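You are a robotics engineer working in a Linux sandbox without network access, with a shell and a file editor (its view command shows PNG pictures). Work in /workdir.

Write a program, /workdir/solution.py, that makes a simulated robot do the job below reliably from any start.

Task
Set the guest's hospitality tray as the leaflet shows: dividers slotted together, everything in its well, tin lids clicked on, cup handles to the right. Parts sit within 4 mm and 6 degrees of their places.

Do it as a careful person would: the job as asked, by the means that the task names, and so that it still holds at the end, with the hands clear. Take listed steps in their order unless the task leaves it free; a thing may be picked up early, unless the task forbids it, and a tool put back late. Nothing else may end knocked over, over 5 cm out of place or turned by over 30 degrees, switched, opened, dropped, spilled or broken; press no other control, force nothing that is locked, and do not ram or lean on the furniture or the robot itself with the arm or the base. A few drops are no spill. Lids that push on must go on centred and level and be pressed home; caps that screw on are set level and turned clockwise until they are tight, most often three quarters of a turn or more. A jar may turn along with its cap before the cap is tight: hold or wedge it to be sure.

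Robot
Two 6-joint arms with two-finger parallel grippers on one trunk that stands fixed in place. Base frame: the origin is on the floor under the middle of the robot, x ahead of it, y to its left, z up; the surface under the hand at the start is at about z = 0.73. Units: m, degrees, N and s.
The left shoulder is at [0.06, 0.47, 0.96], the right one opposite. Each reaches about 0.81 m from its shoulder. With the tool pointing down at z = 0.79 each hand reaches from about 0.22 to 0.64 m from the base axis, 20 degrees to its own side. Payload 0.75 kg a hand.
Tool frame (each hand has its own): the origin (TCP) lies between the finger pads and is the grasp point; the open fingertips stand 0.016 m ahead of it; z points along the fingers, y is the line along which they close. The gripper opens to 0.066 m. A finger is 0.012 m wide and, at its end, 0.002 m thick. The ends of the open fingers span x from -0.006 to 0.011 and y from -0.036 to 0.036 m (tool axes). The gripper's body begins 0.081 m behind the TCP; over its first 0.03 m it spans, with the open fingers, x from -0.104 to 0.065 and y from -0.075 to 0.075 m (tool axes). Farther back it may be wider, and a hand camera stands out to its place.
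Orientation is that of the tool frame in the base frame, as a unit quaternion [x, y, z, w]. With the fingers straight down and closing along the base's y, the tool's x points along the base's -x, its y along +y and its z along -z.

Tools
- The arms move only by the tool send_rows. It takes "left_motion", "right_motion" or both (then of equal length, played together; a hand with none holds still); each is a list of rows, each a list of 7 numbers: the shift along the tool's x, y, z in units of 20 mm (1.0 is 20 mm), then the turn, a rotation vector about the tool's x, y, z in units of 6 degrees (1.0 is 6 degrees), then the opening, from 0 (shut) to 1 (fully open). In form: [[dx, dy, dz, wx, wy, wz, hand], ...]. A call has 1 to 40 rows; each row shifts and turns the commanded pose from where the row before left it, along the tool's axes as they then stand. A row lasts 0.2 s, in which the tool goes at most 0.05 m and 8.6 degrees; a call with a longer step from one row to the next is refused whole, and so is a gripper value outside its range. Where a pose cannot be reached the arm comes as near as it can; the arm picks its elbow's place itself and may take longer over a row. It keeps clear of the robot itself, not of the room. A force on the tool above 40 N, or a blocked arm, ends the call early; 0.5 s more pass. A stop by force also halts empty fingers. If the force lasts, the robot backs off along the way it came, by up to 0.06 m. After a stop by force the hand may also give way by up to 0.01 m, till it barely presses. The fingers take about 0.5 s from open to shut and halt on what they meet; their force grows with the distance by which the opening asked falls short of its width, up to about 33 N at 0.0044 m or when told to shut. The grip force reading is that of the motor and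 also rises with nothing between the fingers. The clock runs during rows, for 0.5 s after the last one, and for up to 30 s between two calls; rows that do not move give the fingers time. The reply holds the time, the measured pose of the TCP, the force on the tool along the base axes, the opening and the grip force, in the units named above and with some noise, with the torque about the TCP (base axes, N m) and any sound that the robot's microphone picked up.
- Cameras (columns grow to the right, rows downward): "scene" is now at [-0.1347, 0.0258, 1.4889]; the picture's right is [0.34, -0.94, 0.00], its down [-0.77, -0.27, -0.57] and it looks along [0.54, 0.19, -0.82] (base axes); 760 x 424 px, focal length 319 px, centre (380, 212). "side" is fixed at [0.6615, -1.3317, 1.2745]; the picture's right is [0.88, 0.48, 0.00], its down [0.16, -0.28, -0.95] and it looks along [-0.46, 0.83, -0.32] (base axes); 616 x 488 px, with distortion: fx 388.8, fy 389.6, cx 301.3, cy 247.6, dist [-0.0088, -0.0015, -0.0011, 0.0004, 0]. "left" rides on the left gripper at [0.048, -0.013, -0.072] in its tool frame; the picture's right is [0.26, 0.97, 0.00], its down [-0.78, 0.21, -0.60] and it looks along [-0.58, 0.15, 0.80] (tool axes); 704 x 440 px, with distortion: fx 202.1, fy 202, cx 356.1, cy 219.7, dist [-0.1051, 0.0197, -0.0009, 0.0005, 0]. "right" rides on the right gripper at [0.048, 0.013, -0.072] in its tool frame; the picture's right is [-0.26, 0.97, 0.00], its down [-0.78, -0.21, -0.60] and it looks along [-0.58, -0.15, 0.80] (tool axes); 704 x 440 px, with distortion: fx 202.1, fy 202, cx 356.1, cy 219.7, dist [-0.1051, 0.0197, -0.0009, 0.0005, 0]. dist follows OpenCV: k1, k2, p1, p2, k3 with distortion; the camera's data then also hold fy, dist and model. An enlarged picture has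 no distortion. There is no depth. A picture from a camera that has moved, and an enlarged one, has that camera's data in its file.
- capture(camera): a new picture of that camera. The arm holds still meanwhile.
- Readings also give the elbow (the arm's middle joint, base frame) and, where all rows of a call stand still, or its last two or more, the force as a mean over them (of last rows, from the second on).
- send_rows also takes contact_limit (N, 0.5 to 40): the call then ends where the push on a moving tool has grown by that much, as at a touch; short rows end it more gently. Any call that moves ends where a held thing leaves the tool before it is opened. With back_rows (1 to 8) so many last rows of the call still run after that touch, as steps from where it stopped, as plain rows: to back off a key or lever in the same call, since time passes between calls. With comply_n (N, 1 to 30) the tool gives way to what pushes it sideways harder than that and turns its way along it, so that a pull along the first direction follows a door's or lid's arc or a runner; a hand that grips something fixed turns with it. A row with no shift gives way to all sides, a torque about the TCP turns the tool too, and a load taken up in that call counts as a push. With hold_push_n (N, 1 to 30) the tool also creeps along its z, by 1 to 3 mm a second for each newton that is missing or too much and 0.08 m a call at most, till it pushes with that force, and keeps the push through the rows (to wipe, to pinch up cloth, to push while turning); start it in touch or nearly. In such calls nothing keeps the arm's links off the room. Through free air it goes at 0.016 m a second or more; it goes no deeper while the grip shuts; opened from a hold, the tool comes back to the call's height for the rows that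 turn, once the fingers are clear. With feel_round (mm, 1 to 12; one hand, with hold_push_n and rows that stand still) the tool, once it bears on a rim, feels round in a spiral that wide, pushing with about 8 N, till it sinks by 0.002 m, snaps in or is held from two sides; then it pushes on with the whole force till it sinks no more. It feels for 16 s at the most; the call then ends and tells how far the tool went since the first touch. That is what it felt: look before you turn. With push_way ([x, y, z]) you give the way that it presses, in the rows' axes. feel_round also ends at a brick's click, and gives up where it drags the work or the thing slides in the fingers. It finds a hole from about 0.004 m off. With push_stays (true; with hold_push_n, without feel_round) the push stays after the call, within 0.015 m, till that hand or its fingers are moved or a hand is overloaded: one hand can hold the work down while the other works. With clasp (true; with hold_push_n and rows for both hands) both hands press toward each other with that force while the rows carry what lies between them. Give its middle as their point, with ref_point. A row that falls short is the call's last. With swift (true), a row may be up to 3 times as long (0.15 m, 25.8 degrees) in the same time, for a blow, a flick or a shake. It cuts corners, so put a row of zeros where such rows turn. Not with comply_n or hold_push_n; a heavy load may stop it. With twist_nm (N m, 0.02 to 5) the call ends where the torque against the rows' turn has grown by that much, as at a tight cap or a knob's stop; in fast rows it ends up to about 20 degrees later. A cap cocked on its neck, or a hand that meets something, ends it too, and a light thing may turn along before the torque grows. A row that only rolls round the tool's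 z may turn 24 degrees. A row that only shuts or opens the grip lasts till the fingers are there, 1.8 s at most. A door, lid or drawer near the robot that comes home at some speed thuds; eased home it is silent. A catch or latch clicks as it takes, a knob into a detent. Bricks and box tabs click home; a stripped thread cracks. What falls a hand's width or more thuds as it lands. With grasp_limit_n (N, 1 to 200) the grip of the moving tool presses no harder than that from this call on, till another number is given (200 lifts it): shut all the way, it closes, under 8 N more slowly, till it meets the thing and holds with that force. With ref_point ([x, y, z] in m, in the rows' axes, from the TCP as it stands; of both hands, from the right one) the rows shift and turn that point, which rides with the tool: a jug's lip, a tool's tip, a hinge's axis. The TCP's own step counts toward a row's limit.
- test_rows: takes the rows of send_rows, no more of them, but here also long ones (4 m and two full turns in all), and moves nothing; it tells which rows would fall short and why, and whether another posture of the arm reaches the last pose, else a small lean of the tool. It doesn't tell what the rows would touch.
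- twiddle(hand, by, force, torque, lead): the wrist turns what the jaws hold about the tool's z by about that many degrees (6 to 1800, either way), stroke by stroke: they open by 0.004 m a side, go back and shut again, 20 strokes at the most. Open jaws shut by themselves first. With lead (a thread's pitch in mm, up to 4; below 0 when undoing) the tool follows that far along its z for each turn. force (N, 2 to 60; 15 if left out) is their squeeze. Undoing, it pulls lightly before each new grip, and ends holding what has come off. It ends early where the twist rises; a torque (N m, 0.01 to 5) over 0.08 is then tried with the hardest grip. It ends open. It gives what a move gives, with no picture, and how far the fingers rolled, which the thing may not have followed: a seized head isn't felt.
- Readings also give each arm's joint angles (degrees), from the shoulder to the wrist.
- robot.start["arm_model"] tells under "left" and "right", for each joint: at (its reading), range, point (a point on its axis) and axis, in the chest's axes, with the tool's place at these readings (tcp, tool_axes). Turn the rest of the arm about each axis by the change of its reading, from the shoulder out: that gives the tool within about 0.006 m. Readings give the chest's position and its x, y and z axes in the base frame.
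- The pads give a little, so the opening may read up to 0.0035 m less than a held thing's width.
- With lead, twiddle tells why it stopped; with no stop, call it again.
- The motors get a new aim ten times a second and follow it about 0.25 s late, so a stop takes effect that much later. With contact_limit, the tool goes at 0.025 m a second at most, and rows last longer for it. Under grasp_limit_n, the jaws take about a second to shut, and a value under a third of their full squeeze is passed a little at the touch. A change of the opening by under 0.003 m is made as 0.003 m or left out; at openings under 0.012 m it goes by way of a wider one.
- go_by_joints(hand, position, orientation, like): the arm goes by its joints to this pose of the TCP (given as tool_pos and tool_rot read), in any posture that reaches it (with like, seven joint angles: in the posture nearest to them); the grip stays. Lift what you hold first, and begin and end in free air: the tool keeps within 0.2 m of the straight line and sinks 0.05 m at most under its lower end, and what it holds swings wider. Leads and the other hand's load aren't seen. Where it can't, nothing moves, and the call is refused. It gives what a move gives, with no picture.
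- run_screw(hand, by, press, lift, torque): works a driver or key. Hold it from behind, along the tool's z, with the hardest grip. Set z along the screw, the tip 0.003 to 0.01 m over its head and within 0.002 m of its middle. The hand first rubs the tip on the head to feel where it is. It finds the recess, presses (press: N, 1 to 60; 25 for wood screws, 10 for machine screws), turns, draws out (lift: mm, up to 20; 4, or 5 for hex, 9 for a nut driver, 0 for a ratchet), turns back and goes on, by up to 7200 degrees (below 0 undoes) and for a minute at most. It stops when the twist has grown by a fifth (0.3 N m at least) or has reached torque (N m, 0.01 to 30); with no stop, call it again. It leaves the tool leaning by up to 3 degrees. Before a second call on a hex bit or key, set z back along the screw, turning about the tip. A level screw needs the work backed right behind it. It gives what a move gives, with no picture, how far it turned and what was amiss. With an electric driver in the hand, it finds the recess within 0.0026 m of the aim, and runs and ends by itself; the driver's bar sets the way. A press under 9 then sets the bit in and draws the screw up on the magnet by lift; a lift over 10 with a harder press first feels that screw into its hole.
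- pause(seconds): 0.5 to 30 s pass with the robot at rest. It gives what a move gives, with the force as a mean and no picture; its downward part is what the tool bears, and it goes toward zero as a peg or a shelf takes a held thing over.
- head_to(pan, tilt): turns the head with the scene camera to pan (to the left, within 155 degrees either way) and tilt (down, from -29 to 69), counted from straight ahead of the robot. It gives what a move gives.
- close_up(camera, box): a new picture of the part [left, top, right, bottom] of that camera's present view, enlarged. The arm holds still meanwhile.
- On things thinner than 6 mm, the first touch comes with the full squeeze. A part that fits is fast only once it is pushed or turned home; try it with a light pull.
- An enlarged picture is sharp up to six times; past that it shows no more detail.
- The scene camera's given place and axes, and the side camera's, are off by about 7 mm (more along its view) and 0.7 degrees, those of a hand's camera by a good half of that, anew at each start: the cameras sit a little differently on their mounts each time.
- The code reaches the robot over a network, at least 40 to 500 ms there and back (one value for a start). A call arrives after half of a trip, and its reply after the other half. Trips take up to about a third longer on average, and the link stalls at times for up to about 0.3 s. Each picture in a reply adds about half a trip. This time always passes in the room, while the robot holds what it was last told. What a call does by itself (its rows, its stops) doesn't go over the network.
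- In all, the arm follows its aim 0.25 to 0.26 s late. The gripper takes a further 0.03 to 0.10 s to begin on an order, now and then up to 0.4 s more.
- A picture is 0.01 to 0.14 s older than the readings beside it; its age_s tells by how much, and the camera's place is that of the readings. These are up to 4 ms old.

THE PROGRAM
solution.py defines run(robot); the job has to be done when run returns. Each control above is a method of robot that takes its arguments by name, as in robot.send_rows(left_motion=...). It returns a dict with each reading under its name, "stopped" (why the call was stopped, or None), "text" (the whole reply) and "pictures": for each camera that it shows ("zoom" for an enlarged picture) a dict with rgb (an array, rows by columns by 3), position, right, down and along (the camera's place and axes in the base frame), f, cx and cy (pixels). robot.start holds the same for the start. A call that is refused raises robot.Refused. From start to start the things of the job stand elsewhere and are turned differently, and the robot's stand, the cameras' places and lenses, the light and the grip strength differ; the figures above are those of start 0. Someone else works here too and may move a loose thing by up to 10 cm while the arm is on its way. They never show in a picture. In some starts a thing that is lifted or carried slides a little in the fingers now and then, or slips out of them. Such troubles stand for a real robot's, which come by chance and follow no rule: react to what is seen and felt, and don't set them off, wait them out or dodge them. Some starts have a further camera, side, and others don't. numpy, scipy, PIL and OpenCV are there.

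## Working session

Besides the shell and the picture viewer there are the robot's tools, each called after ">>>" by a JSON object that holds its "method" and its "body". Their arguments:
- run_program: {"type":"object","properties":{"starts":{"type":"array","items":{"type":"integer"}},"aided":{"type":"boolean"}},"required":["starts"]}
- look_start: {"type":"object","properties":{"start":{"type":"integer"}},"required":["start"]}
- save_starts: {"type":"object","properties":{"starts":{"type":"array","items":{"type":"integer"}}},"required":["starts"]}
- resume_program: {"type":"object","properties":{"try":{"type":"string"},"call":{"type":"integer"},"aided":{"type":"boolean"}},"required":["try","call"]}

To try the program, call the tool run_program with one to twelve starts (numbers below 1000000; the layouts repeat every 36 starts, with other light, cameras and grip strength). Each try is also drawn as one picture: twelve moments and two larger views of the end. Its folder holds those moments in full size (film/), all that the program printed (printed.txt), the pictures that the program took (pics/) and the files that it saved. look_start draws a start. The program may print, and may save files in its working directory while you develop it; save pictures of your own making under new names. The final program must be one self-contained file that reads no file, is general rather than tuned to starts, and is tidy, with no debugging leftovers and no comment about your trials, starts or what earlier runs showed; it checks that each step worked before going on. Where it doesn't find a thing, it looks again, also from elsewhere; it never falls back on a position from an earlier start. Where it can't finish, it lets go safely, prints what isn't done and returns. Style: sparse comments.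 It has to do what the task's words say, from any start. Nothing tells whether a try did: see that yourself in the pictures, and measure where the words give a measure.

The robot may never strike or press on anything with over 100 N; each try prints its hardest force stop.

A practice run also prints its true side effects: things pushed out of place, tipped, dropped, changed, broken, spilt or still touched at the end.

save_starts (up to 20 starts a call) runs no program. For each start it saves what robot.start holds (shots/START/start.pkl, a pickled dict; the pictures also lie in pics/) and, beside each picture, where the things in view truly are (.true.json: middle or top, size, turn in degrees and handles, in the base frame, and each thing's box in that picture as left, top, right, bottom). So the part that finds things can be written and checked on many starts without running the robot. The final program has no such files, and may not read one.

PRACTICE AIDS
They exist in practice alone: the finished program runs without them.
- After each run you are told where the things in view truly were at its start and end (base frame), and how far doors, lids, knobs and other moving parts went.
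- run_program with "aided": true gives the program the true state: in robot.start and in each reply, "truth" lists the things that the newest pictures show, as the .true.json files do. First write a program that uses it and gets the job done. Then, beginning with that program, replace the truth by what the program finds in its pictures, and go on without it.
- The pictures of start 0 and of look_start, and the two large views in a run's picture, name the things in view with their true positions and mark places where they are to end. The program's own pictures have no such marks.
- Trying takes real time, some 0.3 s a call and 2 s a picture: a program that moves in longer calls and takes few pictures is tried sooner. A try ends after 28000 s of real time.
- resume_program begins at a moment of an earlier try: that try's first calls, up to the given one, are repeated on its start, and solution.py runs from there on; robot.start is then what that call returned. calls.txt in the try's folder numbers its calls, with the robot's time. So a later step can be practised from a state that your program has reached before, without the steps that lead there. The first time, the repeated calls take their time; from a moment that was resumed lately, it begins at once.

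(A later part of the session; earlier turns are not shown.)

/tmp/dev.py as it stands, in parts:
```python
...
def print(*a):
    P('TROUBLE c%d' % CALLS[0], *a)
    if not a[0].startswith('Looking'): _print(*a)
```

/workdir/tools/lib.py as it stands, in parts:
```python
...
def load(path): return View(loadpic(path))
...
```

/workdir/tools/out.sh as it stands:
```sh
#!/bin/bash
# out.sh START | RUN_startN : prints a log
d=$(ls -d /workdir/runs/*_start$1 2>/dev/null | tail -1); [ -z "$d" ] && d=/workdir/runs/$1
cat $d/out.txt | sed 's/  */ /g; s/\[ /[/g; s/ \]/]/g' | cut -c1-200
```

View /workdir/view/a.png

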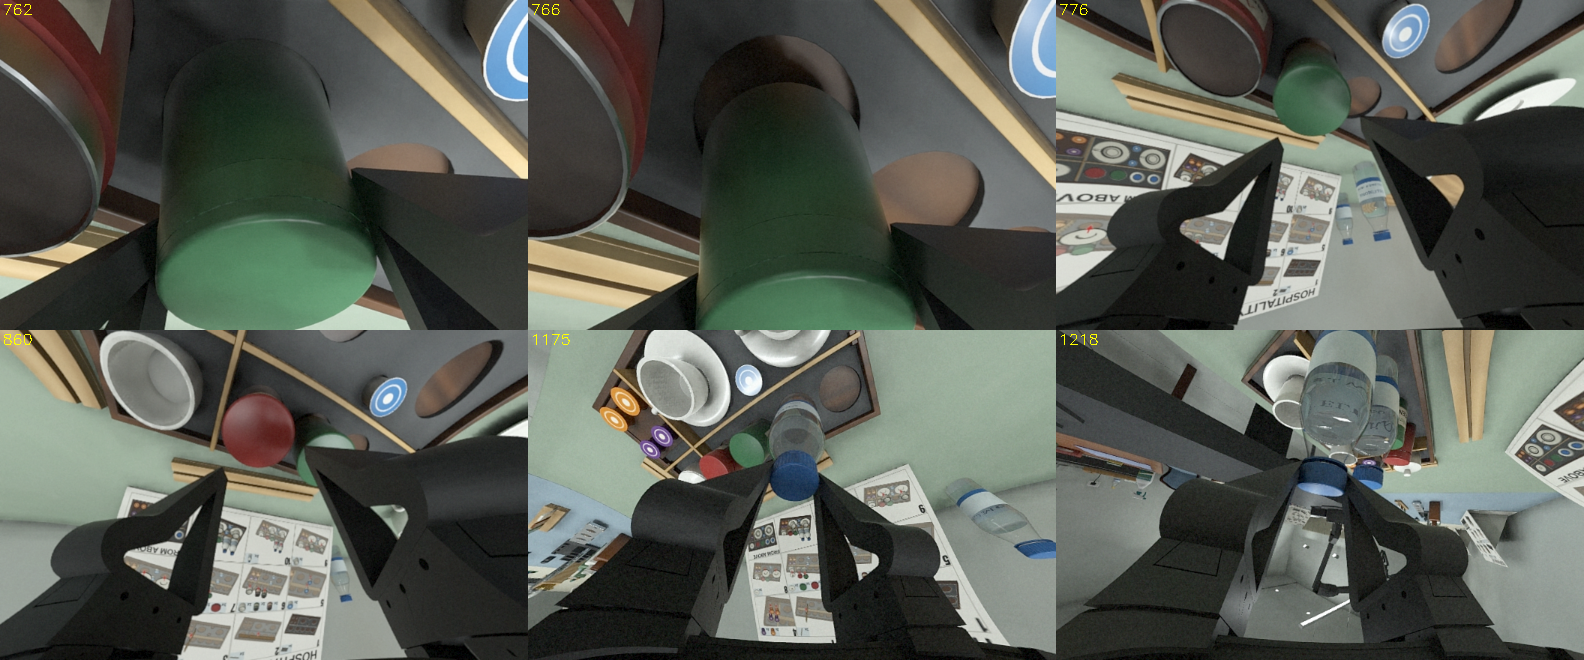

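```bash
cd /workdir; tools/out.sh 036_start42 | grep -v "check c" | grep -B14 -A75 "MISPLACED c1614" | grep -v "straight" | cut -c1-125 | awk 'NR<16 || NR>38'; tools/out.sh 036_start43 | grep -v "check c" | grep -B11 "MISPLACED c18" | cut -c1-125
```

```text
 lower c1590 err [-0.41 0.11 -0.35 -0.09 0.14 1.15]
 fit371 c1592 bottle m0.68 n301 d [0.08 -0.04 -0.13 -0.02 -0.05 0.] sd [0.18 0.18 0.43]
 fit372 c1592 tray m0.95 n539 d [0.11 0.06 -0.19 0.04 -0.02 -0.03] sd [0.13 0.14 0.21]
 look_down c1592 True thing-goal [-0.67 0.26 10.09] tilt 0.2 w 29.6
 lower c1599 err [0.6 0.73 -0. 0.01 -0.04 1.14]
 push c1604 5 at [460.67 31.36 742.01] F [0.7 -1.6 11.2]
 sink c1604 err [0.77 -0.36 4.62 -0.32 0.25 3.28] F [0.7 -1.6 11.2]
 fit373 c1607 bottle m0.68 n301 d [0.71 -0.29 -0.06 -0.1 -0.27 0.02] sd [0.18 0.19 0.39]
 fit374 c1607 tray m0.94 n529 d [0.19 0.23 -0.21 0.11 -0.06 -0.06] sd [0.16 0.19 0.28]
 look_down c1607 True thing-goal [0.53 -0.17 4.74] tilt 0.4 w 29.6
 grip c1608 w 36.8 f 0.0
 fit375 c1613 tray m0.94 n265 d [0.4 -0.18 -0.33 0.02 -0.04 0.05] sd [0.16 0.25 0.29]
 fit376 c1614 bottle m0.69 n240 d [-0.07 -0.26 -0.72 0.08 -0.32 -0.] sd [0.14 0.13 0.59]
 MISPLACED c1614 bottle [0.24 0.72 4.07 53.27] tilt 0.4 t 1815
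PICK c1614 bottle left [460.95 31.15 741.42] grasp [0.77 -0.14 157.34] lean 12 q [-49. 56. 41. 3. 70. 3.]
 fit386 c1668 tray m0.96 n267 d [0.02 0.24 -0.26 0.04 -0.01 0.09] sd [0.16 0.25 0.29]
 fit387 c1669 bottle m0.87 n303 d [-0.12 -0.17 -1.62 0.15 -0.03 -0.01] sd [0.12 0.13 0.34]
 PLACED c1669 bottle [1.51 1.4 1.59 52.87] tilt 0.2 t 1867
PICK c1669 bottle left [693.46 296.14 730.25] grasp [-0.91 0.33 157.33] lean 24 q [-16. 64. 31. 1. 60. 10.]
 travel c1671 left [692.44 296.31 923.06] err [-0.08 -0.29 2.64 0.03 -0.24 -0.25]
 fit388 c1672 bottle m0.86 n246 d [-3.62 -2.47 0.66 -0.06 -0.02 -0.01] sd [0.13 0.14 0.32]
 fit389 c1676 bottle m0.82 n265 d [-0.26 -0.1 -0.36 -0.04 0.02 -0.06] sd [0.12 0.12 0.22]
 lower c1682 err [-0.15 0.26 0.73 0.3 0.08 0.09]
 grip c1684 w 29.6 f 29.2
 fit390 c1688 bottle m0.83 n222 d [1.13 -1.57 -0.78 -0.57 -0.2 -0.03] sd [0.16 0.15 0.23]
 HELD [-1.16 -1.09 1.35 0.44 -0.39 -0.16] w 29.6
PUT c1688 bottle [-140. 59.25 7.55]
 !! 1689 send_rows stopped in row 7 (left hand): the force on the tool passed its limit at 40 N (the readings are from after 
TROUBLE c1689 Looking again: the left arm was stopped: stopped in row 7 (left hand): the force on the tool passed its limit a
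 !! 1695 send_rows stopped in row 8 (left hand): the force on the tool passed its limit at 40 N (the readings are from after 
TROUBLE c1695 Looking again: the left arm was stopped: stopped in row 8 (left hand): the force on the tool passed its limit a
 travel c1702 left [260. 700. 1030.] err [0.68 0.08 -0.6 -0.05 0. -0.21]
SURVEY c1709 missing ['saucer'] open [15, 17, 19]
PUT c1709 bottle [-140. 59.25 7.55]
 travel c1711 left [459.2 96.9 926.1] err [-1.31 1.36 -3.67 0.37 0.11 -0.27]
 fit393 c1713 bottle m0.74 n307 d [8.56 -8.38 -0.35 -3.18 -3.2 -0.27] sd [0.23 0.22 0.31]
 fit394 c1713 tray m0.86 n259 d [0.67 -0.54 0.55 -0.08 -0.04 -0.05] sd [0.14 0.17 0.27]
 look_down c1713 True thing-goal [6.17 -5.44 26.02] tilt 4.1 w 29.6
 lower c1716 err [0.36 -0.31 0.53 -0.11 -0.13 -0.]
 fit395 c1718 bottle m0.73 n317 d [0.34 0.01 -0.11 -0.03 -0.17 0.08] sd [0.2 0.19 0.26]
 fit396 c1718 tray m0.88 n256 d [-0.72 0.56 -0.27 0.07 0.05 0.01] sd [0.12 0.16 0.24]
 look_down c1718 True thing-goal [1.42 -0.84 11.03] tilt 0.4 w 29.6
 lower c1725 err [2.35 -1.86 -0.01 -0.27 -0.41 -0.16]
 push c1733 5 at [460.92 94.86 738.64] F [5.9 -5.5 13.]
 sink c1733 err [0.54 -1.02 1.08 0.08 0.04 -0.49] F [5.9 -5.5 13.]
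 fit397 c1736 bottle m0.82 n312 d [0.57 -0.42 -0.05 -0.15 -0.23 0.05] sd [0.19 0.19 0.25]
 fit398 c1736 tray m0.88 n252 d [0.39 -0.65 0.2 0.06 -0.02 0.09] sd [0.13 0.16 0.27]
 look_down c1736 True thing-goal [0.84 -0.89 0.76] tilt 0.2 w 29.6
 grip c1737 w 36.8 f 0.0
 fit399 c1741 tray m0.90 n131 d [0.24 -0.22 -0.09 0.02 -0.02 0.09] sd [0.18 0.27 0.32]
 fit400 c1742 bottle m0.84 n264 d [-0.22 0.75 -0.26 0.04 0.04 0.] sd [0.14 0.13 0.28]
 PLACED c1742 bottle [0.79 0.83 0.87 59.56] tilt 0.2 t 1950
 grip c1743 w 42.8 f 0.0
 travel c1748 left [260. 700. 1030.] err [-0.18 -0.07 0.6 0.21 -0.11 -0.14]
SURVEY c1755 missing ['saucer'] open [15, 17]
 look_down c1814 True thing-goal [-1.23 1.1 8.24] tilt 0.6 w 29.9
 lower c1823 err [-0.12 0.43 0.07 -0.35 0.22 0.44]
 push c1829 5 at [518.03 42.81 738.69] F [0.4 0. 11.3]
 sink c1829 err [0.95 -0.64 1.12 -0.55 0.29 1.79] F [0.4 0. 11.3]
 fit336 c1832 bottle m0.80 n350 d [-0.09 0.29 0.04 0.11 0.02 0.01] sd [0.16 0.17 0.29]
 fit337 c1832 tray m0.73 n489 d [0.16 0.56 3.57 0.04 -0.03 0.01] sd [0.19 0.21 0.39]
 look_down c1832 True thing-goal [0.76 -0.4 2.01] tilt 0.5 w 29.9
 grip c1833 w 36.7 f 0.1
 straight c1836 err [0.5 0.44 -0.38 0.13 -0.03 -0.01] F [-13.5 12. -3.3] w 36.7
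 fit338 c1837 tray m0.90 n279 d [-0.05 0.02 -0.16 0.02 -0. 0.02] sd [0.16 0.23 0.27]
 fit339 c1838 bottle m0.69 n228 d [-0.22 -0.24 -1.31 0.21 -0.56 -0.] sd [0.16 0.14 0.61]
 MISPLACED c1838 bottle [0.02 0.7 4.44 51.74] tilt 0.4 t 2107
--
 look_down c1872 True thing-goal [1.02 -0.94 10.27] tilt 0.7 w 29.9
 lower c1880 err [-0.9 1.23 -0.39 -0.42 0.12 1.9]
 push c1886 5 at [518.58 42.92 738.93] F [-1.4 0.1 11.4]
 sink c1886 err [1.6 -0.67 1.34 -0.78 0.18 3.43] F [-1.4 0.1 11.4]
 fit347 c1889 bottle m0.81 n355 d [-0.15 0.26 -0.02 0.1 0.07 0.] sd [0.16 0.17 0.3]
 fit348 c1889 tray m0.85 n600 d [-0.71 1.06 1.53 0.15 0.07 0.06] sd [0.25 0.21 0.45]
 look_down c1889 True thing-goal [1.07 -0.61 2.92] tilt 0.7 w 29.9
 grip c1890 w 36.7 f 0.0
 straight c1894 err [-0.05 -0.07 0.24 0.07 0.15 0.04] F [-12.5 11.3 -2.7] w 36.7
 fit349 c1895 tray m0.91 n271 d [0.21 0.08 -0.2 0.03 -0.02 0.07] sd [0.19 0.22 0.3]
 fit350 c1896 bottle m0.72 n234 d [0.87 -0.78 -1.23 0.33 -0.71 -0.01] sd [0.14 0.13 0.57]
 MISPLACED c1896 bottle [0.15 1.06 3.42 53.42] tilt 0.4 t 2160
```

```bash
cd /workdir; grep "!! 16" runs/036_start42/out.txt | cut -c1-500; grep -A9 "HELD .*" runs/036_start42/out.txt | grep -A9 "w 29.6" | tail -9 | cut -c1-200; ls runs/036_start42 | grep -v "^fit" | head -40; sed -n 1686,1703p runs/036_start42/calls.txt; cat > /tmp/a.py <<'E'
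import pickle,numpy as np
np.set_printoptions(precision=1,suppress=True,linewidth=200)
for s in pickle.load(open('runs/036_start42/steps.pkl','rb')):
    if 1683<s['c']<1703: print(s['c'],np.degrees(s['q0']),np.degrees(s['q']),s['F'])
E
python /tmp/a.py
```

```text
   !! 1689 send_rows stopped in row 7 (left hand): the force on the tool passed its limit at 40 N (the readings are from after the stop); the commanded pose is now the measured one []
   !! 1695 send_rows stopped in row 8 (left hand): the force on the tool passed its limit at 40 N (the readings are from after the stop); the commanded pose is now the measured one []
PUT c1688 bottle [-140.     59.25    7.55]
   !! 1689 send_rows stopped in row 7 (left hand): the force on the tool passed its limit at 40 N (the readings are from after the stop); the commanded pose is now the measured one []
TROUBLE c1689 Looking again: the left arm was stopped: stopped in row 7 (left hand): the force on the tool passed its limit at 40 N (the readings are from after the stop); the commanded pose is now th
    straight c1694 err [-2.6   1.61 -5.07  0.2   0.59 -0.06] F [-19.6   6.7  -6.2] w 29.6
   !! 1695 send_rows stopped in row 8 (left hand): the force on the tool passed its limit at 40 N (the readings are from after the stop); the commanded pose is now the measured one []
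TROUBLE c1695 Looking again: the left arm was stopped: stopped in row 8 (left hand): the force on the tool passed its limit at 40 N (the readings are from after the stop); the commanded pose is now th
    straight c1700 err [-12.9    3.15  -4.93   0.06   0.7    0.13] F [22.6 -5.7  2.5] w 29.6
   travel c1702 left [ 260.  700. 1030.] err [ 0.68  0.08 -0.6  -0.05  0.   -0.21]
    check c1709 long divider f1280 m0.89 n362 [-0.39 -0.73 -0.2   0.02 -0.03 -0.09]
bad199.pkl
bad247.pkl
calls.txt
film
film.png
out.txt
pano.pkl
pano1336.pkl
pano1399.pkl
pano1459.pkl
pano1709.pkl
pano1755.pkl
pano430.pkl
pics
printed.txt
solution.py
steps.pkl
world.pkl
world1336.pkl
world1399.pkl
world1459.pkl
world1709.pkl
world1755.pkl
world430.pkl
1686 1888.2 s go_by_joints
1687 1889.2 s go_by_joints
1688 1889.5 s close_up
1689 1891.9 s send_rows
1690 1893.0 s go_by_joints
1691 1894.0 s go_by_joints
1692 1895.1 s go_by_joints
1693 1896.2 s go_by_joints
1694 1897.3 s go_by_joints
1695 1899.6 s send_rows
1696 1900.6 s go_by_joints
1697 1901.7 s go_by_joints
1698 1902.8 s go_by_joints
1699 1903.9 s go_by_joints
1700 1904.9 s go_by_joints
1701 1909.4 s send_rows
1702 1910.5 s go_by_joints
1703 1910.8 s capture
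1686 [-16.4  62.5  33.    1.1  60.1   9.5] [-16.4  62.5  31.9   1.3  61.9   9.2] [ 0.2  0.  -8.6]
1687 [-16.4  62.5  31.9   1.3  61.9   9.2] [-16.4  62.3  28.9   1.1  64.7   9.6] [-1.5  0.  -8.2]
1691 [-21.6  59.8  34.3   0.7  65.   10.4] [-21.4  59.9  32.1   0.8  67.6  10.3] [ 2.   1.  -7.9]
1692 [-21.4  59.9  32.1   0.8  67.6  10.3] [-21.7  59.5  30.3   0.9  69.4  10.1] [ 3.3 -0.2 -8. ]
1694 [-21.7  59.5  30.3   0.9  69.4  10.1] [-21.5  59.9  27.2   0.7  72.6  10.3] [-19.6   6.7  -6.2]
1697 [-16.4  60.9  21.7   0.9  82.5  11.4] [-16.5  61.7  18.3   0.9  85.3  11.1] [-20.    5.9  -7.1]
1699 [-16.5  61.7  18.3   0.9  85.3  11.1] [-16.3  61.6  14.7   1.   88.7  11.3] [-2.  -0.5 -7.5]
1700 [-16.3  61.6  14.7   1.   88.7  11.3] [-16.4  59.4  17.7   0.8  88.7  11.1] [22.6 -5.7  2.5]
1702 [44.   4.5 91.5  2.5 82.2 24.2] [48.   0.9 96.3  2.5 81.9 25. ] [6.5 6.3 0.9]
```

View /workdir/runs/036_start42/film.png

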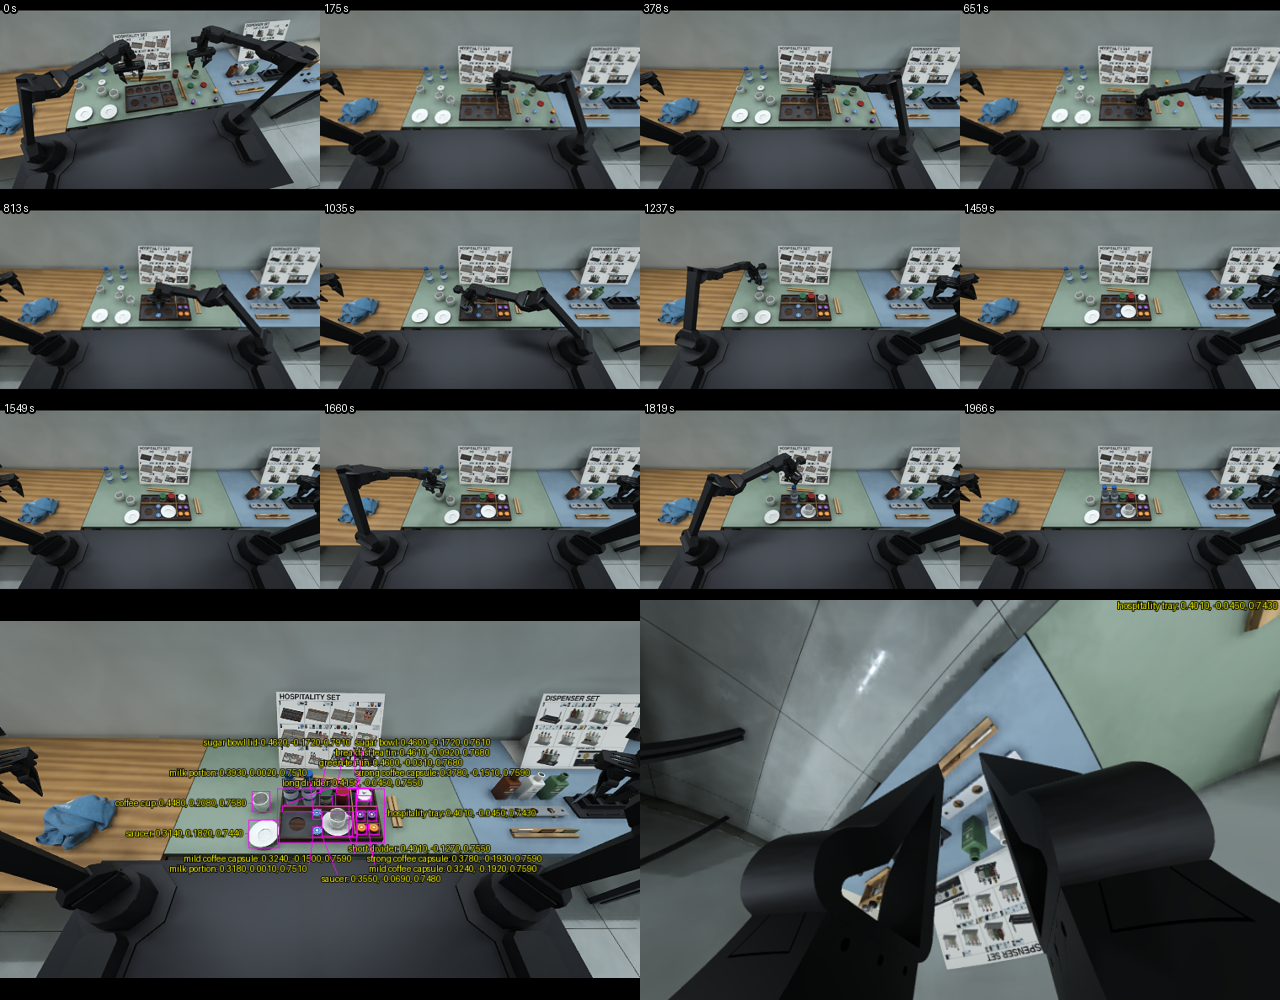

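```bash
cd /workdir; for d in runs/03[046]_start*; do echo -n "$(basename $d): "; tools/out.sh $(basename $d) | awk '/PICK c[0-9]+ saucer/ {p=1; printf "\n   %s %s %s", $2,$4,$12} /PICK/ && !/saucer/ {p=0} p && /grip c/ && !g {printf " w%s f%s", $4, $6; g=1} p && /HELD/ {printf " %s", $0; g=0} p && /fit.*saucer/ && h {printf " then %s %s %s %s %s %s", $7,$8,$9,$10,$11,$12; h=0} p && /PUT/ {h=1} p && /!!/ {printf " SLIP"; h=0} p && /PLACED/ {printf " %s", $1; p=0; g=0}'; echo; done | cut -c1-190 | grep -v "^0"; tools/out.sh 036_start45 | grep -v "check c" | grep -B22 -A24 "MISPLACED c958" | cut -c1-125
```

```text
   c1234 left lean w22.7 f0.1
   c1254 left lean
   c1274 left lean
   c1294 left lean  HELD [-1.38 -0.35 -0.93 -0.48 -0.68 1.24] w 2.9 then [0.21 -0.34 -0.18 -0.33 -0.03 -0.24] w13.9 f0.1 PLACED
   c1341 left lean w5.9 f33.0  HELD [0.56 -0.5 -0.75 -0.05 -0.06 -2.03] w 2.9 then [0.14 -0.11 -0.21 -0.18 -0.2 -0.09] w13.9 f0.1 PLACED
   c1599 left lean w5.1 f33.0  HELD [-0.06 0.7 -1. -0.32 -0.05 0.07] w 3.1 then [0.07 0.13 -0.06 0.03 -0.18 -0.03] w13.9 f0.2 PLACED
   c1655 left lean w23.1 f0.1
   c1681 left lean
   c1708 left lean
   c1734 left lean  HELD [-1.35 0.4 -1.08 0.31 -0.71 -1.01] w 2.4 then [-0.14 0.08 -0.13 0.11 0.11 -0.07] w14.6 f0.2 PLACED
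   c1161 left lean w4.6 f32.9  HELD [2.37 -0.41 -1.12 0.81 2.05 1.26] w 2.3 then [0.47 -1.32 0.13 -0.82 -0.42 -1.03] w14.4 f0.3 PLACED
   c1215 left lean w4.9 f33.0  HELD [0.36 0.19 1.06 0.75 0.56 1.03] w 2.3 then [0.83 -1.62 0.39 -0.96 -0.78 -1.42] w14.4 f0.2 PLACED
   c1220 left lean w4.3 f33.0  HELD [-2.1 -0.11 -1.28 1.07 -1.21 -1.14] w 2.6 then [-0.05 0.14 -0.2 0.2 0.13 -0.02] w13.9 f0.5 PLACED
   c1284 left lean w22.4 f0.1
   c1310 left lean  HELD [-0.4 -0.89 0.3 0.61 -0.38 -0.4] w 3.0 then [-0.07 0.09 0.02 -0.01 -0.06 0.05] w13.9 f0.5 PLACED
   c1357 left lean w5.5 f21.2  HELD [0.3 -0.64 -0.82 -0.11 -0.78 -2.02] w 2.6 then [0.02 -0.08 -0.16 -0.13 0.08 -0.06] w13.7 f0.4 PLACED
   c1410 left lean w5.1 f21.2  HELD [0.28 0.75 -1.22 -0.14 0.37 -0.71] w 2.6 then [-0.08 -0.05 -0.3 -0.22 0.18 -0.02] w13.7 f0.4 PLACED
   c953 left lean w5.2 f22.9  HELD [-0.08 1.21 -0.46 -0.71 -0.57 2.25] w 3.0 then [0.13 -0.04 0.09 -0.05 0.03 0.04] w14.1 f0.0 PLACED
   c1013 left lean w5.9 f23.5  HELD [-1.59 -0.45 -0.7 -0.17 -1.67 -2.49] w 2.6 then [-0.2 0.36 -0.04 0.2 0.08 0.25] w13.7 f0.0 PLACED
   c990 left lean w4.3 f32.3  HELD [-1.99 0.55 -0.36 -0.1 -2.03 2.7] w 2.3 then [0.02 0.17 -0.2 0.27 -0.01 0.02] w14.5 f0.4 PLACED
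   c1047 left lean w4.3 f32.0  HELD [2.21 0.19 0.18 -0.6 1.36 -0.85] w 2.3 then [1.11 -0.72 -0.06 -0.26 -0.47 -0.72] w14.5 f0.5 PLACED
   c1221 left lean w22.0 f0.1
   c1247 left lean
   c1267 left lean
   c1287 left lean
   c1307 left lean  HELD [-0.05 0.63 -1.27 0.16 0.13 -0.67] w 2.5 then [-0.09 0.15 0.02 0.11 0.06 -0.05] w14.4 f0.1 PLACED
   c1354 left lean w6.5 f33.5  HELD [-1.96 -0.79 -1.08 0.23 -1.54 -0.75] w 2.9 then [0.28 -0.47 0.01 -0.21 -0.16 -0.38] w14.0 f0.1 PLACED
   c913 left lean w5.1 f32.9  HELD [-0.51 0.49 -1.06 0.3 -0.35 0.01] w 2.6 then [0.02 0.08 -0.17 0.18 0. 0.01] w14.4 f0.2 PLACED
   c963 left lean w4.8 f33.2  HELD [0.18 -0.99 -0.42 0.44 -0.04 -0.76] w 2.6 then [-0.08 0.16 0.1 0.07 -0.13 0.07] w14.4 f0.3 PLACED
   c1238 left lean w4.8 f29.7  HELD [0.36 1.11 -0.1 -0.63 0.74 -2.09] w 2.8 then [0.06 0.15 -0.12 0.2 -0.11 0.03] w13.6 f0.3 PLACED
   c1297 left lean w5.2 f28.9  HELD [-0.91 -0.57 -0.44 -0.21 -0.78 -0.7] w 2.4 SLIP w6.0 f0.1
   c1382 right lean
   c1442 right lean
   c1302 left lean w5.4 f33.1  HELD [-2.57 0.65 -0.62 -0.17 -2.6 3.41] w 2.7 then [0.69 0.28 -0.31 0.65 -0.14 0.39] w14.6 f0.1 PLACED
   c1357 left lean w6.1 f32.7  HELD [3.35 -0.82 -0.05 0.19 2.11 -1.12] w 2.7 then [-0.15 -0.07 -0.28 -0.24 0.28 -0.04] w13.9 f0.0 PLACED
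   c904 left lean w5.4 f23.6  HELD [-0.21 0.58 -0.48 0.13 -0.53 1.75] w 2.6 then [-0.08 0.28 0.01 0.23 -0.02 -0.02] w13.4 f0.4 PLACED
   c959 left lean w6.1 f23.7  HELD [-0.84 -0.89 0.58 0.47 -1.05 -1.9] w 2.9 then [-0.31 0.52 0. 0.24 0.06 0.35] w14.1 f0.3 PLACED
   c845 left lean w4.4 f22.8  HELD [-1.64 0.58 -0.99 0.18 -1.13 -0.01] w 2.5 then [0.05 0.11 0. 0.08 -0.09 0.03] w13.6 f0.7 PLACED
   c907 left lean w6.2 f23.2  HELD [-0.94 0.7 -0.81 -0.16 -1.21 2.39] w 3.0 then [0.19 0.19 -0.27 0.3 -0.31 0.12] w14.5 f0.3 MISPLACED
   c1022 left lean w5.5 f32.8  HELD [-2.15 -0.13 0.14 -0.77 -1.13 1.69] w 2.7 then [-0.15 -0.16 -0.26 -0.19 0.3 -0.06] w13.7 f0.2 PLACED
   c1075 left lean w4.2 f32.9  HELD [2.09 -0.06 -0.16 -0.88 1.55 0.39] w 2.5 then [-0.07 -0.06 -0.33 -0.13 0.33 0.01] w14.4 f0.1 PLACED
   c826 left lean w4.9 f33.0  HELD [0.31 0.49 -0.69 0.19 0.05 0.8] w 2.3 then [0.01 0.12 0.03 0.12 -0.1 0.01] w14.4 f0.2 PLACED
   c880 left lean w4.9 f32.9  HELD [-1.58 0.34 -0.63 0.12 -1.69 2.49] w 2.3 then [0.11 -0.14 -0.36 -0.34 -0.19 -0.06] w14.4 f0.2 PLACED
   c848 left lean w4.2 f33.0  HELD [-0.41 0.67 -0.77 0.09 -0.01 -1.26] w 2.4 then [0.08 0.13 -0.08 0.16 -0.09 0.05] w14.5 f0.1 PLACED
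   c899 left lean w6.0 f33.1  HELD [-1.64 -0.67 0.61 0.36 -1.43 -1.1] w 2.9 then [-0.06 0.14 0.1 0.04 -0.15 0.07] w14.0 f0.1 PLACED
 fit225 c914 saucer m0.93 n372 d [0.82 0.56 -0.62 -0.03 -0.04 0.03] sd [0.13 0.14 0.15]
 straight c917 err [0.2 -0.13 -0.27 -0.02 0.06 -0.1] F [-6.9 0.5 4.] w 16.6
 fit226 c918 saucer m0.91 n449 d [-0.22 0.01 0.06 -0.09 0.02 0.15] sd [0.15 0.14 0.14]
 lower c924 err [-0.5 0.37 -0.51 -0.24 0.58 0.06]
 grip c926 w 6.2 f 23.2
 straight c931 err [-0.58 1.14 -0.87 0.19 -0.06 -0.07] F [7.9 -1.8 -7.5] w 3.0
 fit227 c932 saucer m0.91 n318 d [1.43 -0.03 -0.03 -1.89 -1.81 -0.58] sd [0.44 0.37 0.46]
 HELD [-0.94 0.7 -0.81 -0.16 -1.21 2.39] w 3.0
PUT c932 saucer [-116. -44.75 7.55]
 travel c935 left [324.41 124.93 813.61] err [-1.15 0.97 -2.05 0.27 0.25 -0.23]
 fit228 c937 saucer m0.86 n469 d [0.19 0.19 -0.27 0.3 -0.31 0.12] sd [0.24 0.5 0.36]
 fit229 c937 tray m0.66 n361 d [-1.72 -0.3 0.61 -0.09 0.1 -0.19] sd [0.21 0.25 0.36]
 look_down c937 True thing-goal [0.83 3.8 38.83] tilt 14.7 w 3.0
 straight c938 err [-0.37 0.93 -1.07 0.15 0.13 0.01] F [-6.8 2.8 3.] w 3.0
 fit230 c940 saucer m0.86 n472 d [0.01 0.05 -0.05 0.1 -0.04 0.01] sd [0.23 0.48 0.35]
 fit231 c940 tray m0.81 n345 d [1.13 0.01 -0.45 0.07 -0.05 0.17] sd [0.19 0.22 0.3]
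 look_down c940 True thing-goal [-0.22 3.47 34.01] tilt 14.2 w 3.0
 lower c948 err [0.39 0.12 0.4 -1. -0.15 0.89]
 grip c949 w 14.5 f 0.3
 straight c956 err [-0.14 0.66 -1.79 0.34 0.11 0.04] F [6.3 -3.2 -7.5] w 14.5
 fit232 c957 tray m0.93 n231 d [0.63 0.18 -0.75 0.05 -0. 0.04] sd [0.25 0.33 0.29]
 fit233 c958 saucer m0.81 n418 d [-2.02 -10.56 4.33 -10.04 3.55 0.01] sd [0.06 0.22 0.15]
 MISPLACED c958 saucer [10.24 -1.85 4.29 0.] tilt 10.6 t 855
 travel c960 left [307.03 77.98 786.81] err [0.09 -0.37 -0.01 -0.18 -0.26 0.14]
 fit234 c961 saucer m0.88 n394 d [-0.66 -0.95 0.46 -0.13 -0.04 0.] sd [0.06 0.04 0.11]
 lower c968 err [0.29 -0.69 -0.51 -0.16 0.08 0.06]
 straight c979 err [0.27 -1.12 0.88 -0.18 -0.03 -0.12] F [6.7 -9.2 -4.4] w 0.0
 straight c982 err [0.95 -1.28 1.14 -0.36 -0.33 -0.09] F [2.6 -5.7 -5.2] w 0.0
 fit235 c983 tray m0.80 n227 d [-0.51 0.21 0.11 -0.02 0.02 -0.11] sd [0.12 0.22 0.46]
 fit236 c984 saucer m0.51 n261 d [-2.32 -10.44 0. -4.35 2.59 -0.01] sd [0.2 0.11 0.3]
 MISPLACED c984 saucer [10.16 -2.1 -0.04 -0.02] tilt 5.0 t 878
 travel c986 left [306.78 77.34 782.6] err [-0.21 1.46 0.19 0.12 0.03 0.04]
 fit237 c987 saucer m0.45 n197 d [0.05 0.43 -0.04 -0.37 0.38 -0.01] sd [0.17 0.1 0.32]
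 fit238 c987 saucer m0.48 n212 d [0.02 0.51 -0.12 -0.49 0.45 0.01] sd [0.18 0.11 0.35]
TROUBLE c987 Looking again: the saucer is not where it was.
 grip c988 w 6.0 f 0.1
 straight c992 err [0.47 -0.04 0.03 -0.03 -0.06 0.03] F [0. 0.4 -6.] w 6.0
 travel c994 left [260.1 700. 1030.] err [-0.49 -0.69 2.83 0.43 -0.04 -0.44]
SURVEY c1001 missing ['saucer'] open [15, 16, 17]
 travel c1003 left [239.93 237.04 860.75] err [0.1 0.1 0.37 0.12 0.01 0.31]
 travel c1006 left [318.2 475.06 860.75] err [0.3 -0.99 0.04 -0.08 0.21 -0.01]
 travel c1010 left [295.01 351.16 860.75] err [-0.01 -0.42 1.55 -0.22 -0.25 0.08]
 travel c1013 left [434.94 478.2 860.75] err [0.21 -0.58 0.49 -0.22 0.11 -0.02]
 travel c1016 left [541.16 364.99 916.51] err [-1. -0.14 -0. -0.22 -0.02 -0.18]
 travel c1020 left [541.16 364.99 860.75] err [-0.18 -0.39 0.34 -0.01 0.14 -0.12]
 travel c1023 left [391.16 364.99 916.51] err [1.53 0. 2.69 -0.17 -0.45 -0.2]
 travel c1027 left [391.16 364.99 860.75] err [-0.18 0.36 0.53 0. -0.11 -0.17]
```

```bash
cd /workdir && wc -l src/* && cat tools/full.sh tools/build.sh tools/brief.sh && cat dev/only.py dev/full.py dev/common.py
```

```text
    98 src/10_geom.py
   228 src/20_view.py
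   250 src/30_shapes.py
    62 src/35_kinds.py
   394 src/40_arm.py
   232 src/50_find.py
   185 src/60_plan.py
   242 src/70_world.py
   551 src/80_job.py
  2242 total
#!/bin/bash
cd /workdir; (cat dev/common.py dev/full.py; echo "$1") > /tmp/dev.py; tools/build.sh /tmp/dev.py
#!/bin/bash
# build.sh [dev file]: joins src/*.py (and a dev file) into solution.py
cd /workdir; cat src/*.py $1 > solution.py; python -m py_compile solution.py && wc -l solution.py
#!/bin/bash
# brief.sh RUN : troubles and odd placings
for d in /workdir/runs/$1_start*; do echo "== $(basename $d)"; /workdir/tools/out.sh $(basename $d) | grep "MISPLACED\|TROUBLE\|PUTBACK\|SEARCH\|END\|!!\|Error\|HANDLE c[0-9][0-9][0-9]" | sed 's/Looking again: //; s/TROUBLE //' | cut -c1-110 | awk '{k=$0; gsub(/c[0-9]+/,"",k); if (k==p) n++; else {if (n) printf " (+%d)", n; printf "\n%s", $0; n=0}; p=k} END {print ""}' | head -${2:-40}; done
_lo = leaflet_order
def leaflet_order():
    s = _lo()
    for i, x in enumerate(s):
        if i not in ONLY: x.tries = 99
    return s
_run = run
traced(Job, 'recover', lambda job, r, *a: (QUIET.__setitem__(0, 0), P('SURVEY c%d missing' % CALLS[0], [k.name for k in job.world.missing()], 'open', [i for i, s in enumerate(job.world.slots) if not s.thing][:3])))
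traced(Job, 'search', lambda job, r, *a: P('SEARCHED c%d' % CALLS[0]))
_fh = face_handle
def face_handle(cup, *a):
    y = yaw_of(cup.T); r = _fh(cup, *a)
    if not SURVEYING[0]: P('  HANDLE c%d support %.2f turned %.0f' % (CALLS[0], r, wrap(yaw_of(cup.T) - y) / DEG))
    return r
_att = Job.attempted
def attempted(job, *a):
    r = _att(job, *a)
    if not r and not isinstance(job.upset, Trouble): P(''.join(traceback.format_exception(job.upset)))
    return r
Job.attempted = attempted
traced(Job, 'put_back', lambda job, r, *a: P('PUTBACK c%d' % CALLS[0]))
_check = World.check
def check(w, view, thing, shift, turn=1, wide=False):
    f = _check(w, view, thing, shift, turn, wide)
    if wide or shift != 2 or f.shown >= 18 and f.match < 0.42: P('    check c%d' % CALLS[0], thing.kind.name, 'f%d' % view.f[0], 'm%.2f n%d' % (f.match, f.shown), mmdeg(gap(f.T, thing.T)))
    return f
World.check = check
def run(robot):
    t0 = time.time()
    try: _run(robot)
    except Exception: P(traceback.format_exc())
    P('END c%d real %.0f cpu %.0f' % (CALLS[0], time.time() - t0, time.process_time()))
    pickle.dump(STEPS, open('steps.pkl', 'wb'))
_print = print
def print(*a):
    P('TROUBLE c%d' % CALLS[0], *a)
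    if not a[0].startswith('Looking'): _print(*a)


import pickle, time, traceback, os
np.set_printoptions(precision=2, suppress=True, linewidth=200)
LOG = open('out.txt', 'w')
def P(*a): LOG.write(' '.join(map(str, a)) + '\n'); LOG.flush()
def mmdeg(d): return np.r_[d[:3] / MM, d[3:] / DEG].round(2)
CALLS = [0]
_call = Link.call
def call(self, name, **kw):
    q0 = [a.pose for a in self.arms]
    r = _call(self, name, **kw); CALLS[0] += 1
    if name in ('capture', 'close_up'):
        for a, T in zip(self.arms, q0):
            if norm(gap(a.pose, T)[:3]) > 0.00035: P('     drift', a.name, mmdeg(gap(a.pose, T)))
    if r.get('stopped') or any(w in r['text'].lower() for w in ('click', 'thud', 'sound', 'crack')): P('   !!', CALLS[0], name, r.get('stopped'), [l for l in r['text'].split('\n') if any(w in l.lower() for w in ('click', 'thud', 'sound', 'crack'))])
    return r
Link.call = call
_locate = locate
NAME = {round(k.shape.size * 1e5 + k.shape.height * 1e7): k.name.split()[-1] for k in KINDS.values()}
NFIT = [0]
def locate(shape, prior, cov, sights, keep=3):
    f = _locate(shape, prior, cov, sights, keep)
    NFIT[0] += 1
    if CALLS[0] > QUIET[0] and not SURVEYING[0]:
        P('     fit%d c%d %-8s m%.2f n%d d' % (NFIT[0], CALLS[0], NAME.get(round(shape.size * 1e5 + shape.height * 1e7), type(shape).__name__) if hasattr(shape, "height") else "fingers", f.match, f.count), mmdeg(gap(f.T, prior)), 'sd', mmdeg(np.sqrt(np.diag(f.cov)))[:3])
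        if isinstance(shape, TrayShape) and f.match < 0.65: pickle.dump((prior, cov, [(v.rgb, v.f, v.c, v.dist, v.told, C, m) for v, C, m in sights]), open('bad%d.pkl' % NFIT[0], 'wb'))
        if SAVE[0]:
            ims = []
            for view, C, mask in sights:
                k = min(3, 700 / max(view.w, view.h))
                im = (255 * (view.rgb / 255.) ** 0.7)
                if mask is not None: im[mask > 0] = im[mask > 0] * 0.7 + (0, 0, 60)
                im = cv2.resize(im.astype(np.uint8), None, fx=k, fy=k, interpolation=cv2.INTER_CUBIC)
                uv, n, J = sample(shape, f.T, view, C, mask, step_for(shape, f.T, view, C, 3))
                if len(uv):
                    o, w = view.edges(uv, n, 2)
                    for p, a, b in zip(uv, o, w):
                        cv2.circle(im, tuple(np.rint(((p + 0.5) * k - 0.5) * 16).astype(int)), 12, (0, 255, 0) if b > 0 and abs(a) < 1 else (255, 0, 0), -1, cv2.LINE_AA, 4)
                ims.append(im)
            h = max(i.shape[0] for i in ims)
            cv2.imwrite('fit%d.jpg' % NFIT[0], np.hstack([np.pad(i, ((0, h - i.shape[0]), (0, 4), (0, 0))) for i in ims])[..., ::-1])
    return f
QUIET, SAVE = [10 ** 9], [1]
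def traced(cls, name, after):
    f = getattr(cls, name)
    def g(self, *a, **k):
        r = f(self, *a, **k); after(self, r, *a, **k); return r
    setattr(cls, name, g)
def _st(arm, r, T, *a, **k): P('    straight c%d err' % CALLS[0], mmdeg(gap(arm.pose @ (arm.hold if arm.held else np.eye(4)), T @ (arm.hold if arm.held else np.eye(4)))), 'F', arm.force, 'w %.1f' % (arm.width / MM))
traced(Arm, 'straight', _st)
traced(Arm, 'grip', lambda arm, r, *a: P('    grip c%d w %.1f f %.1f' % (CALLS[0], arm.width / MM, arm.link.state[arm.name + '_grip_force'])))
traced(Job, 'travel', lambda job, r, arm, T, *a: P('   travel c%d' % CALLS[0], arm.name, T[:3, 3] * 1000, 'err', mmdeg(gap(arm.pose, T))))
traced(Job, 'judge', lambda job, r, arm, thing, slot: P('  PLACED' if slot.thing else '  MISPLACED', 'c%d' % CALLS[0], slot.kind.name, mmdeg(gap(inv(job.world.tray.T) @ thing.T, slot.seat))[[0, 1, 2, 5]], 'tilt %.1f' % (tilt_of(thing.T) / DEG), 't %.0f' % job.link.state['clock']))
_pick = Job.pick
def pick(job, arm, thing, take, keep):
    T = thing.T @ take
    P('PICK c%d' % CALLS[0], thing.kind.name, arm.name, thing.T[:3, 3] * 1000, 'grasp', take[:3, 3] * 1000, 'lean %.0f' % (tilt_of(T) / DEG), 'q', np.degrees(arm.joints(T)).round())
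    _pick(job, arm, thing, take, keep)
    P('  HELD', mmdeg(gap(arm.hold, inv(keep))), 'w %.1f' % (arm.width / MM))
Job.pick = pick
_put = Job.put
def put(job, arm, slot):
    LAST[0] = arm.held; P('PUT c%d' % CALLS[0], slot.kind.name, slot.seat[:3, 3] * 1000); _put(job, arm, slot)
Job.put = put
_pano = Link.panorama
def panorama(self, *a, **k):
    v = _pano(self, *a, **k)
    if not SURVEYING[0]: return v
    pickle.dump(dict(rgb=v.rgb, f=v.f[0], cx=v.c[0] + .5, cy=v.c[1] + .5, position=v.told[:3, 3], right=v.told[:3, 0], down=v.told[:3, 1], along=v.told[:3, 2]), open('pano.pkl' if not os.path.exists('pano.pkl') else 'pano%d.pkl' % CALLS[0], 'wb'))
    return v
Link.panorama = panorama
STEPS = []
_step = Arm.step
def step_(arm, q, free=True):
    q0 = arm.q.copy(); a0 = None if arm.aim is None else arm.aim.copy()
    _step(arm, q, free)
    STEPS.append(dict(c=CALLS[0], arm=arm.name, q0=q0, want=np.array(q), q=arm.q.copy(), aim=arm.aim.copy(), a0=a0, free=free, held=arm.held and arm.held.kind.name, F=arm.force))
    if len(STEPS) % 10 == 0: pickle.dump(STEPS, open('steps.pkl', 'wb'))
    if VERBOSE[0]:
        H = arm.hold if arm.held else pose(PAD)
        P('      step c%d' % CALLS[0], 'dq', np.degrees(q - q0), 'miss', np.degrees(arm.q - q), 'xyz', mmdeg(gap(arm.pose @ H, arm.truly(np.array(q)) @ H))[:3], 'F', arm.force, '' if free else 'touch')
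Arm.step = step_
VERBOSE = [0]
traced(Job, 'lower', lambda job, r, arm, T, point, *a: P('    lower c%d err' % CALLS[0], mmdeg(gap(arm.pose @ point, T @ point))))
traced(Job, 'sink', lambda job, r, arm, T, *a: P('    sink c%d err' % CALLS[0], mmdeg(gap(arm.pose @ arm.hold, T @ arm.hold)), 'F', arm.force))
traced(Job, 'look_down', lambda job, r, arm, slot: P('    look_down c%d' % CALLS[0], r, 'thing-goal', mmdeg(gap(arm.held.T, job.world.goal(slot)))[:3], 'tilt %.1f' % (tilt_of(arm.held.T) / DEG), 'w %.1f' % (arm.width / MM)))
traced(Arm, 'push', lambda arm, r, f: P('    push c%d %d' % (CALLS[0], f), 'at', (arm.pose @ (arm.hold if arm.held else np.eye(4)))[:3, 3] * 1000, 'F', arm.force))
LAST = [None]
SURVEYING = [0]
_survey = World.survey
def survey(w):
    SURVEYING[0] = 1
    try: return _survey(w)
    finally:
        SURVEYING[0] = 0
        pickle.dump(dict(things=[(t.kind.name, t.T) for t in w.things], seats=[t.seat for t in w.things], fixtures=w.fixtures, head=w.head), open('world%d.pkl' % CALLS[0] if os.path.exists('world.pkl') else 'world.pkl', 'wb'))
World.survey = survey
```

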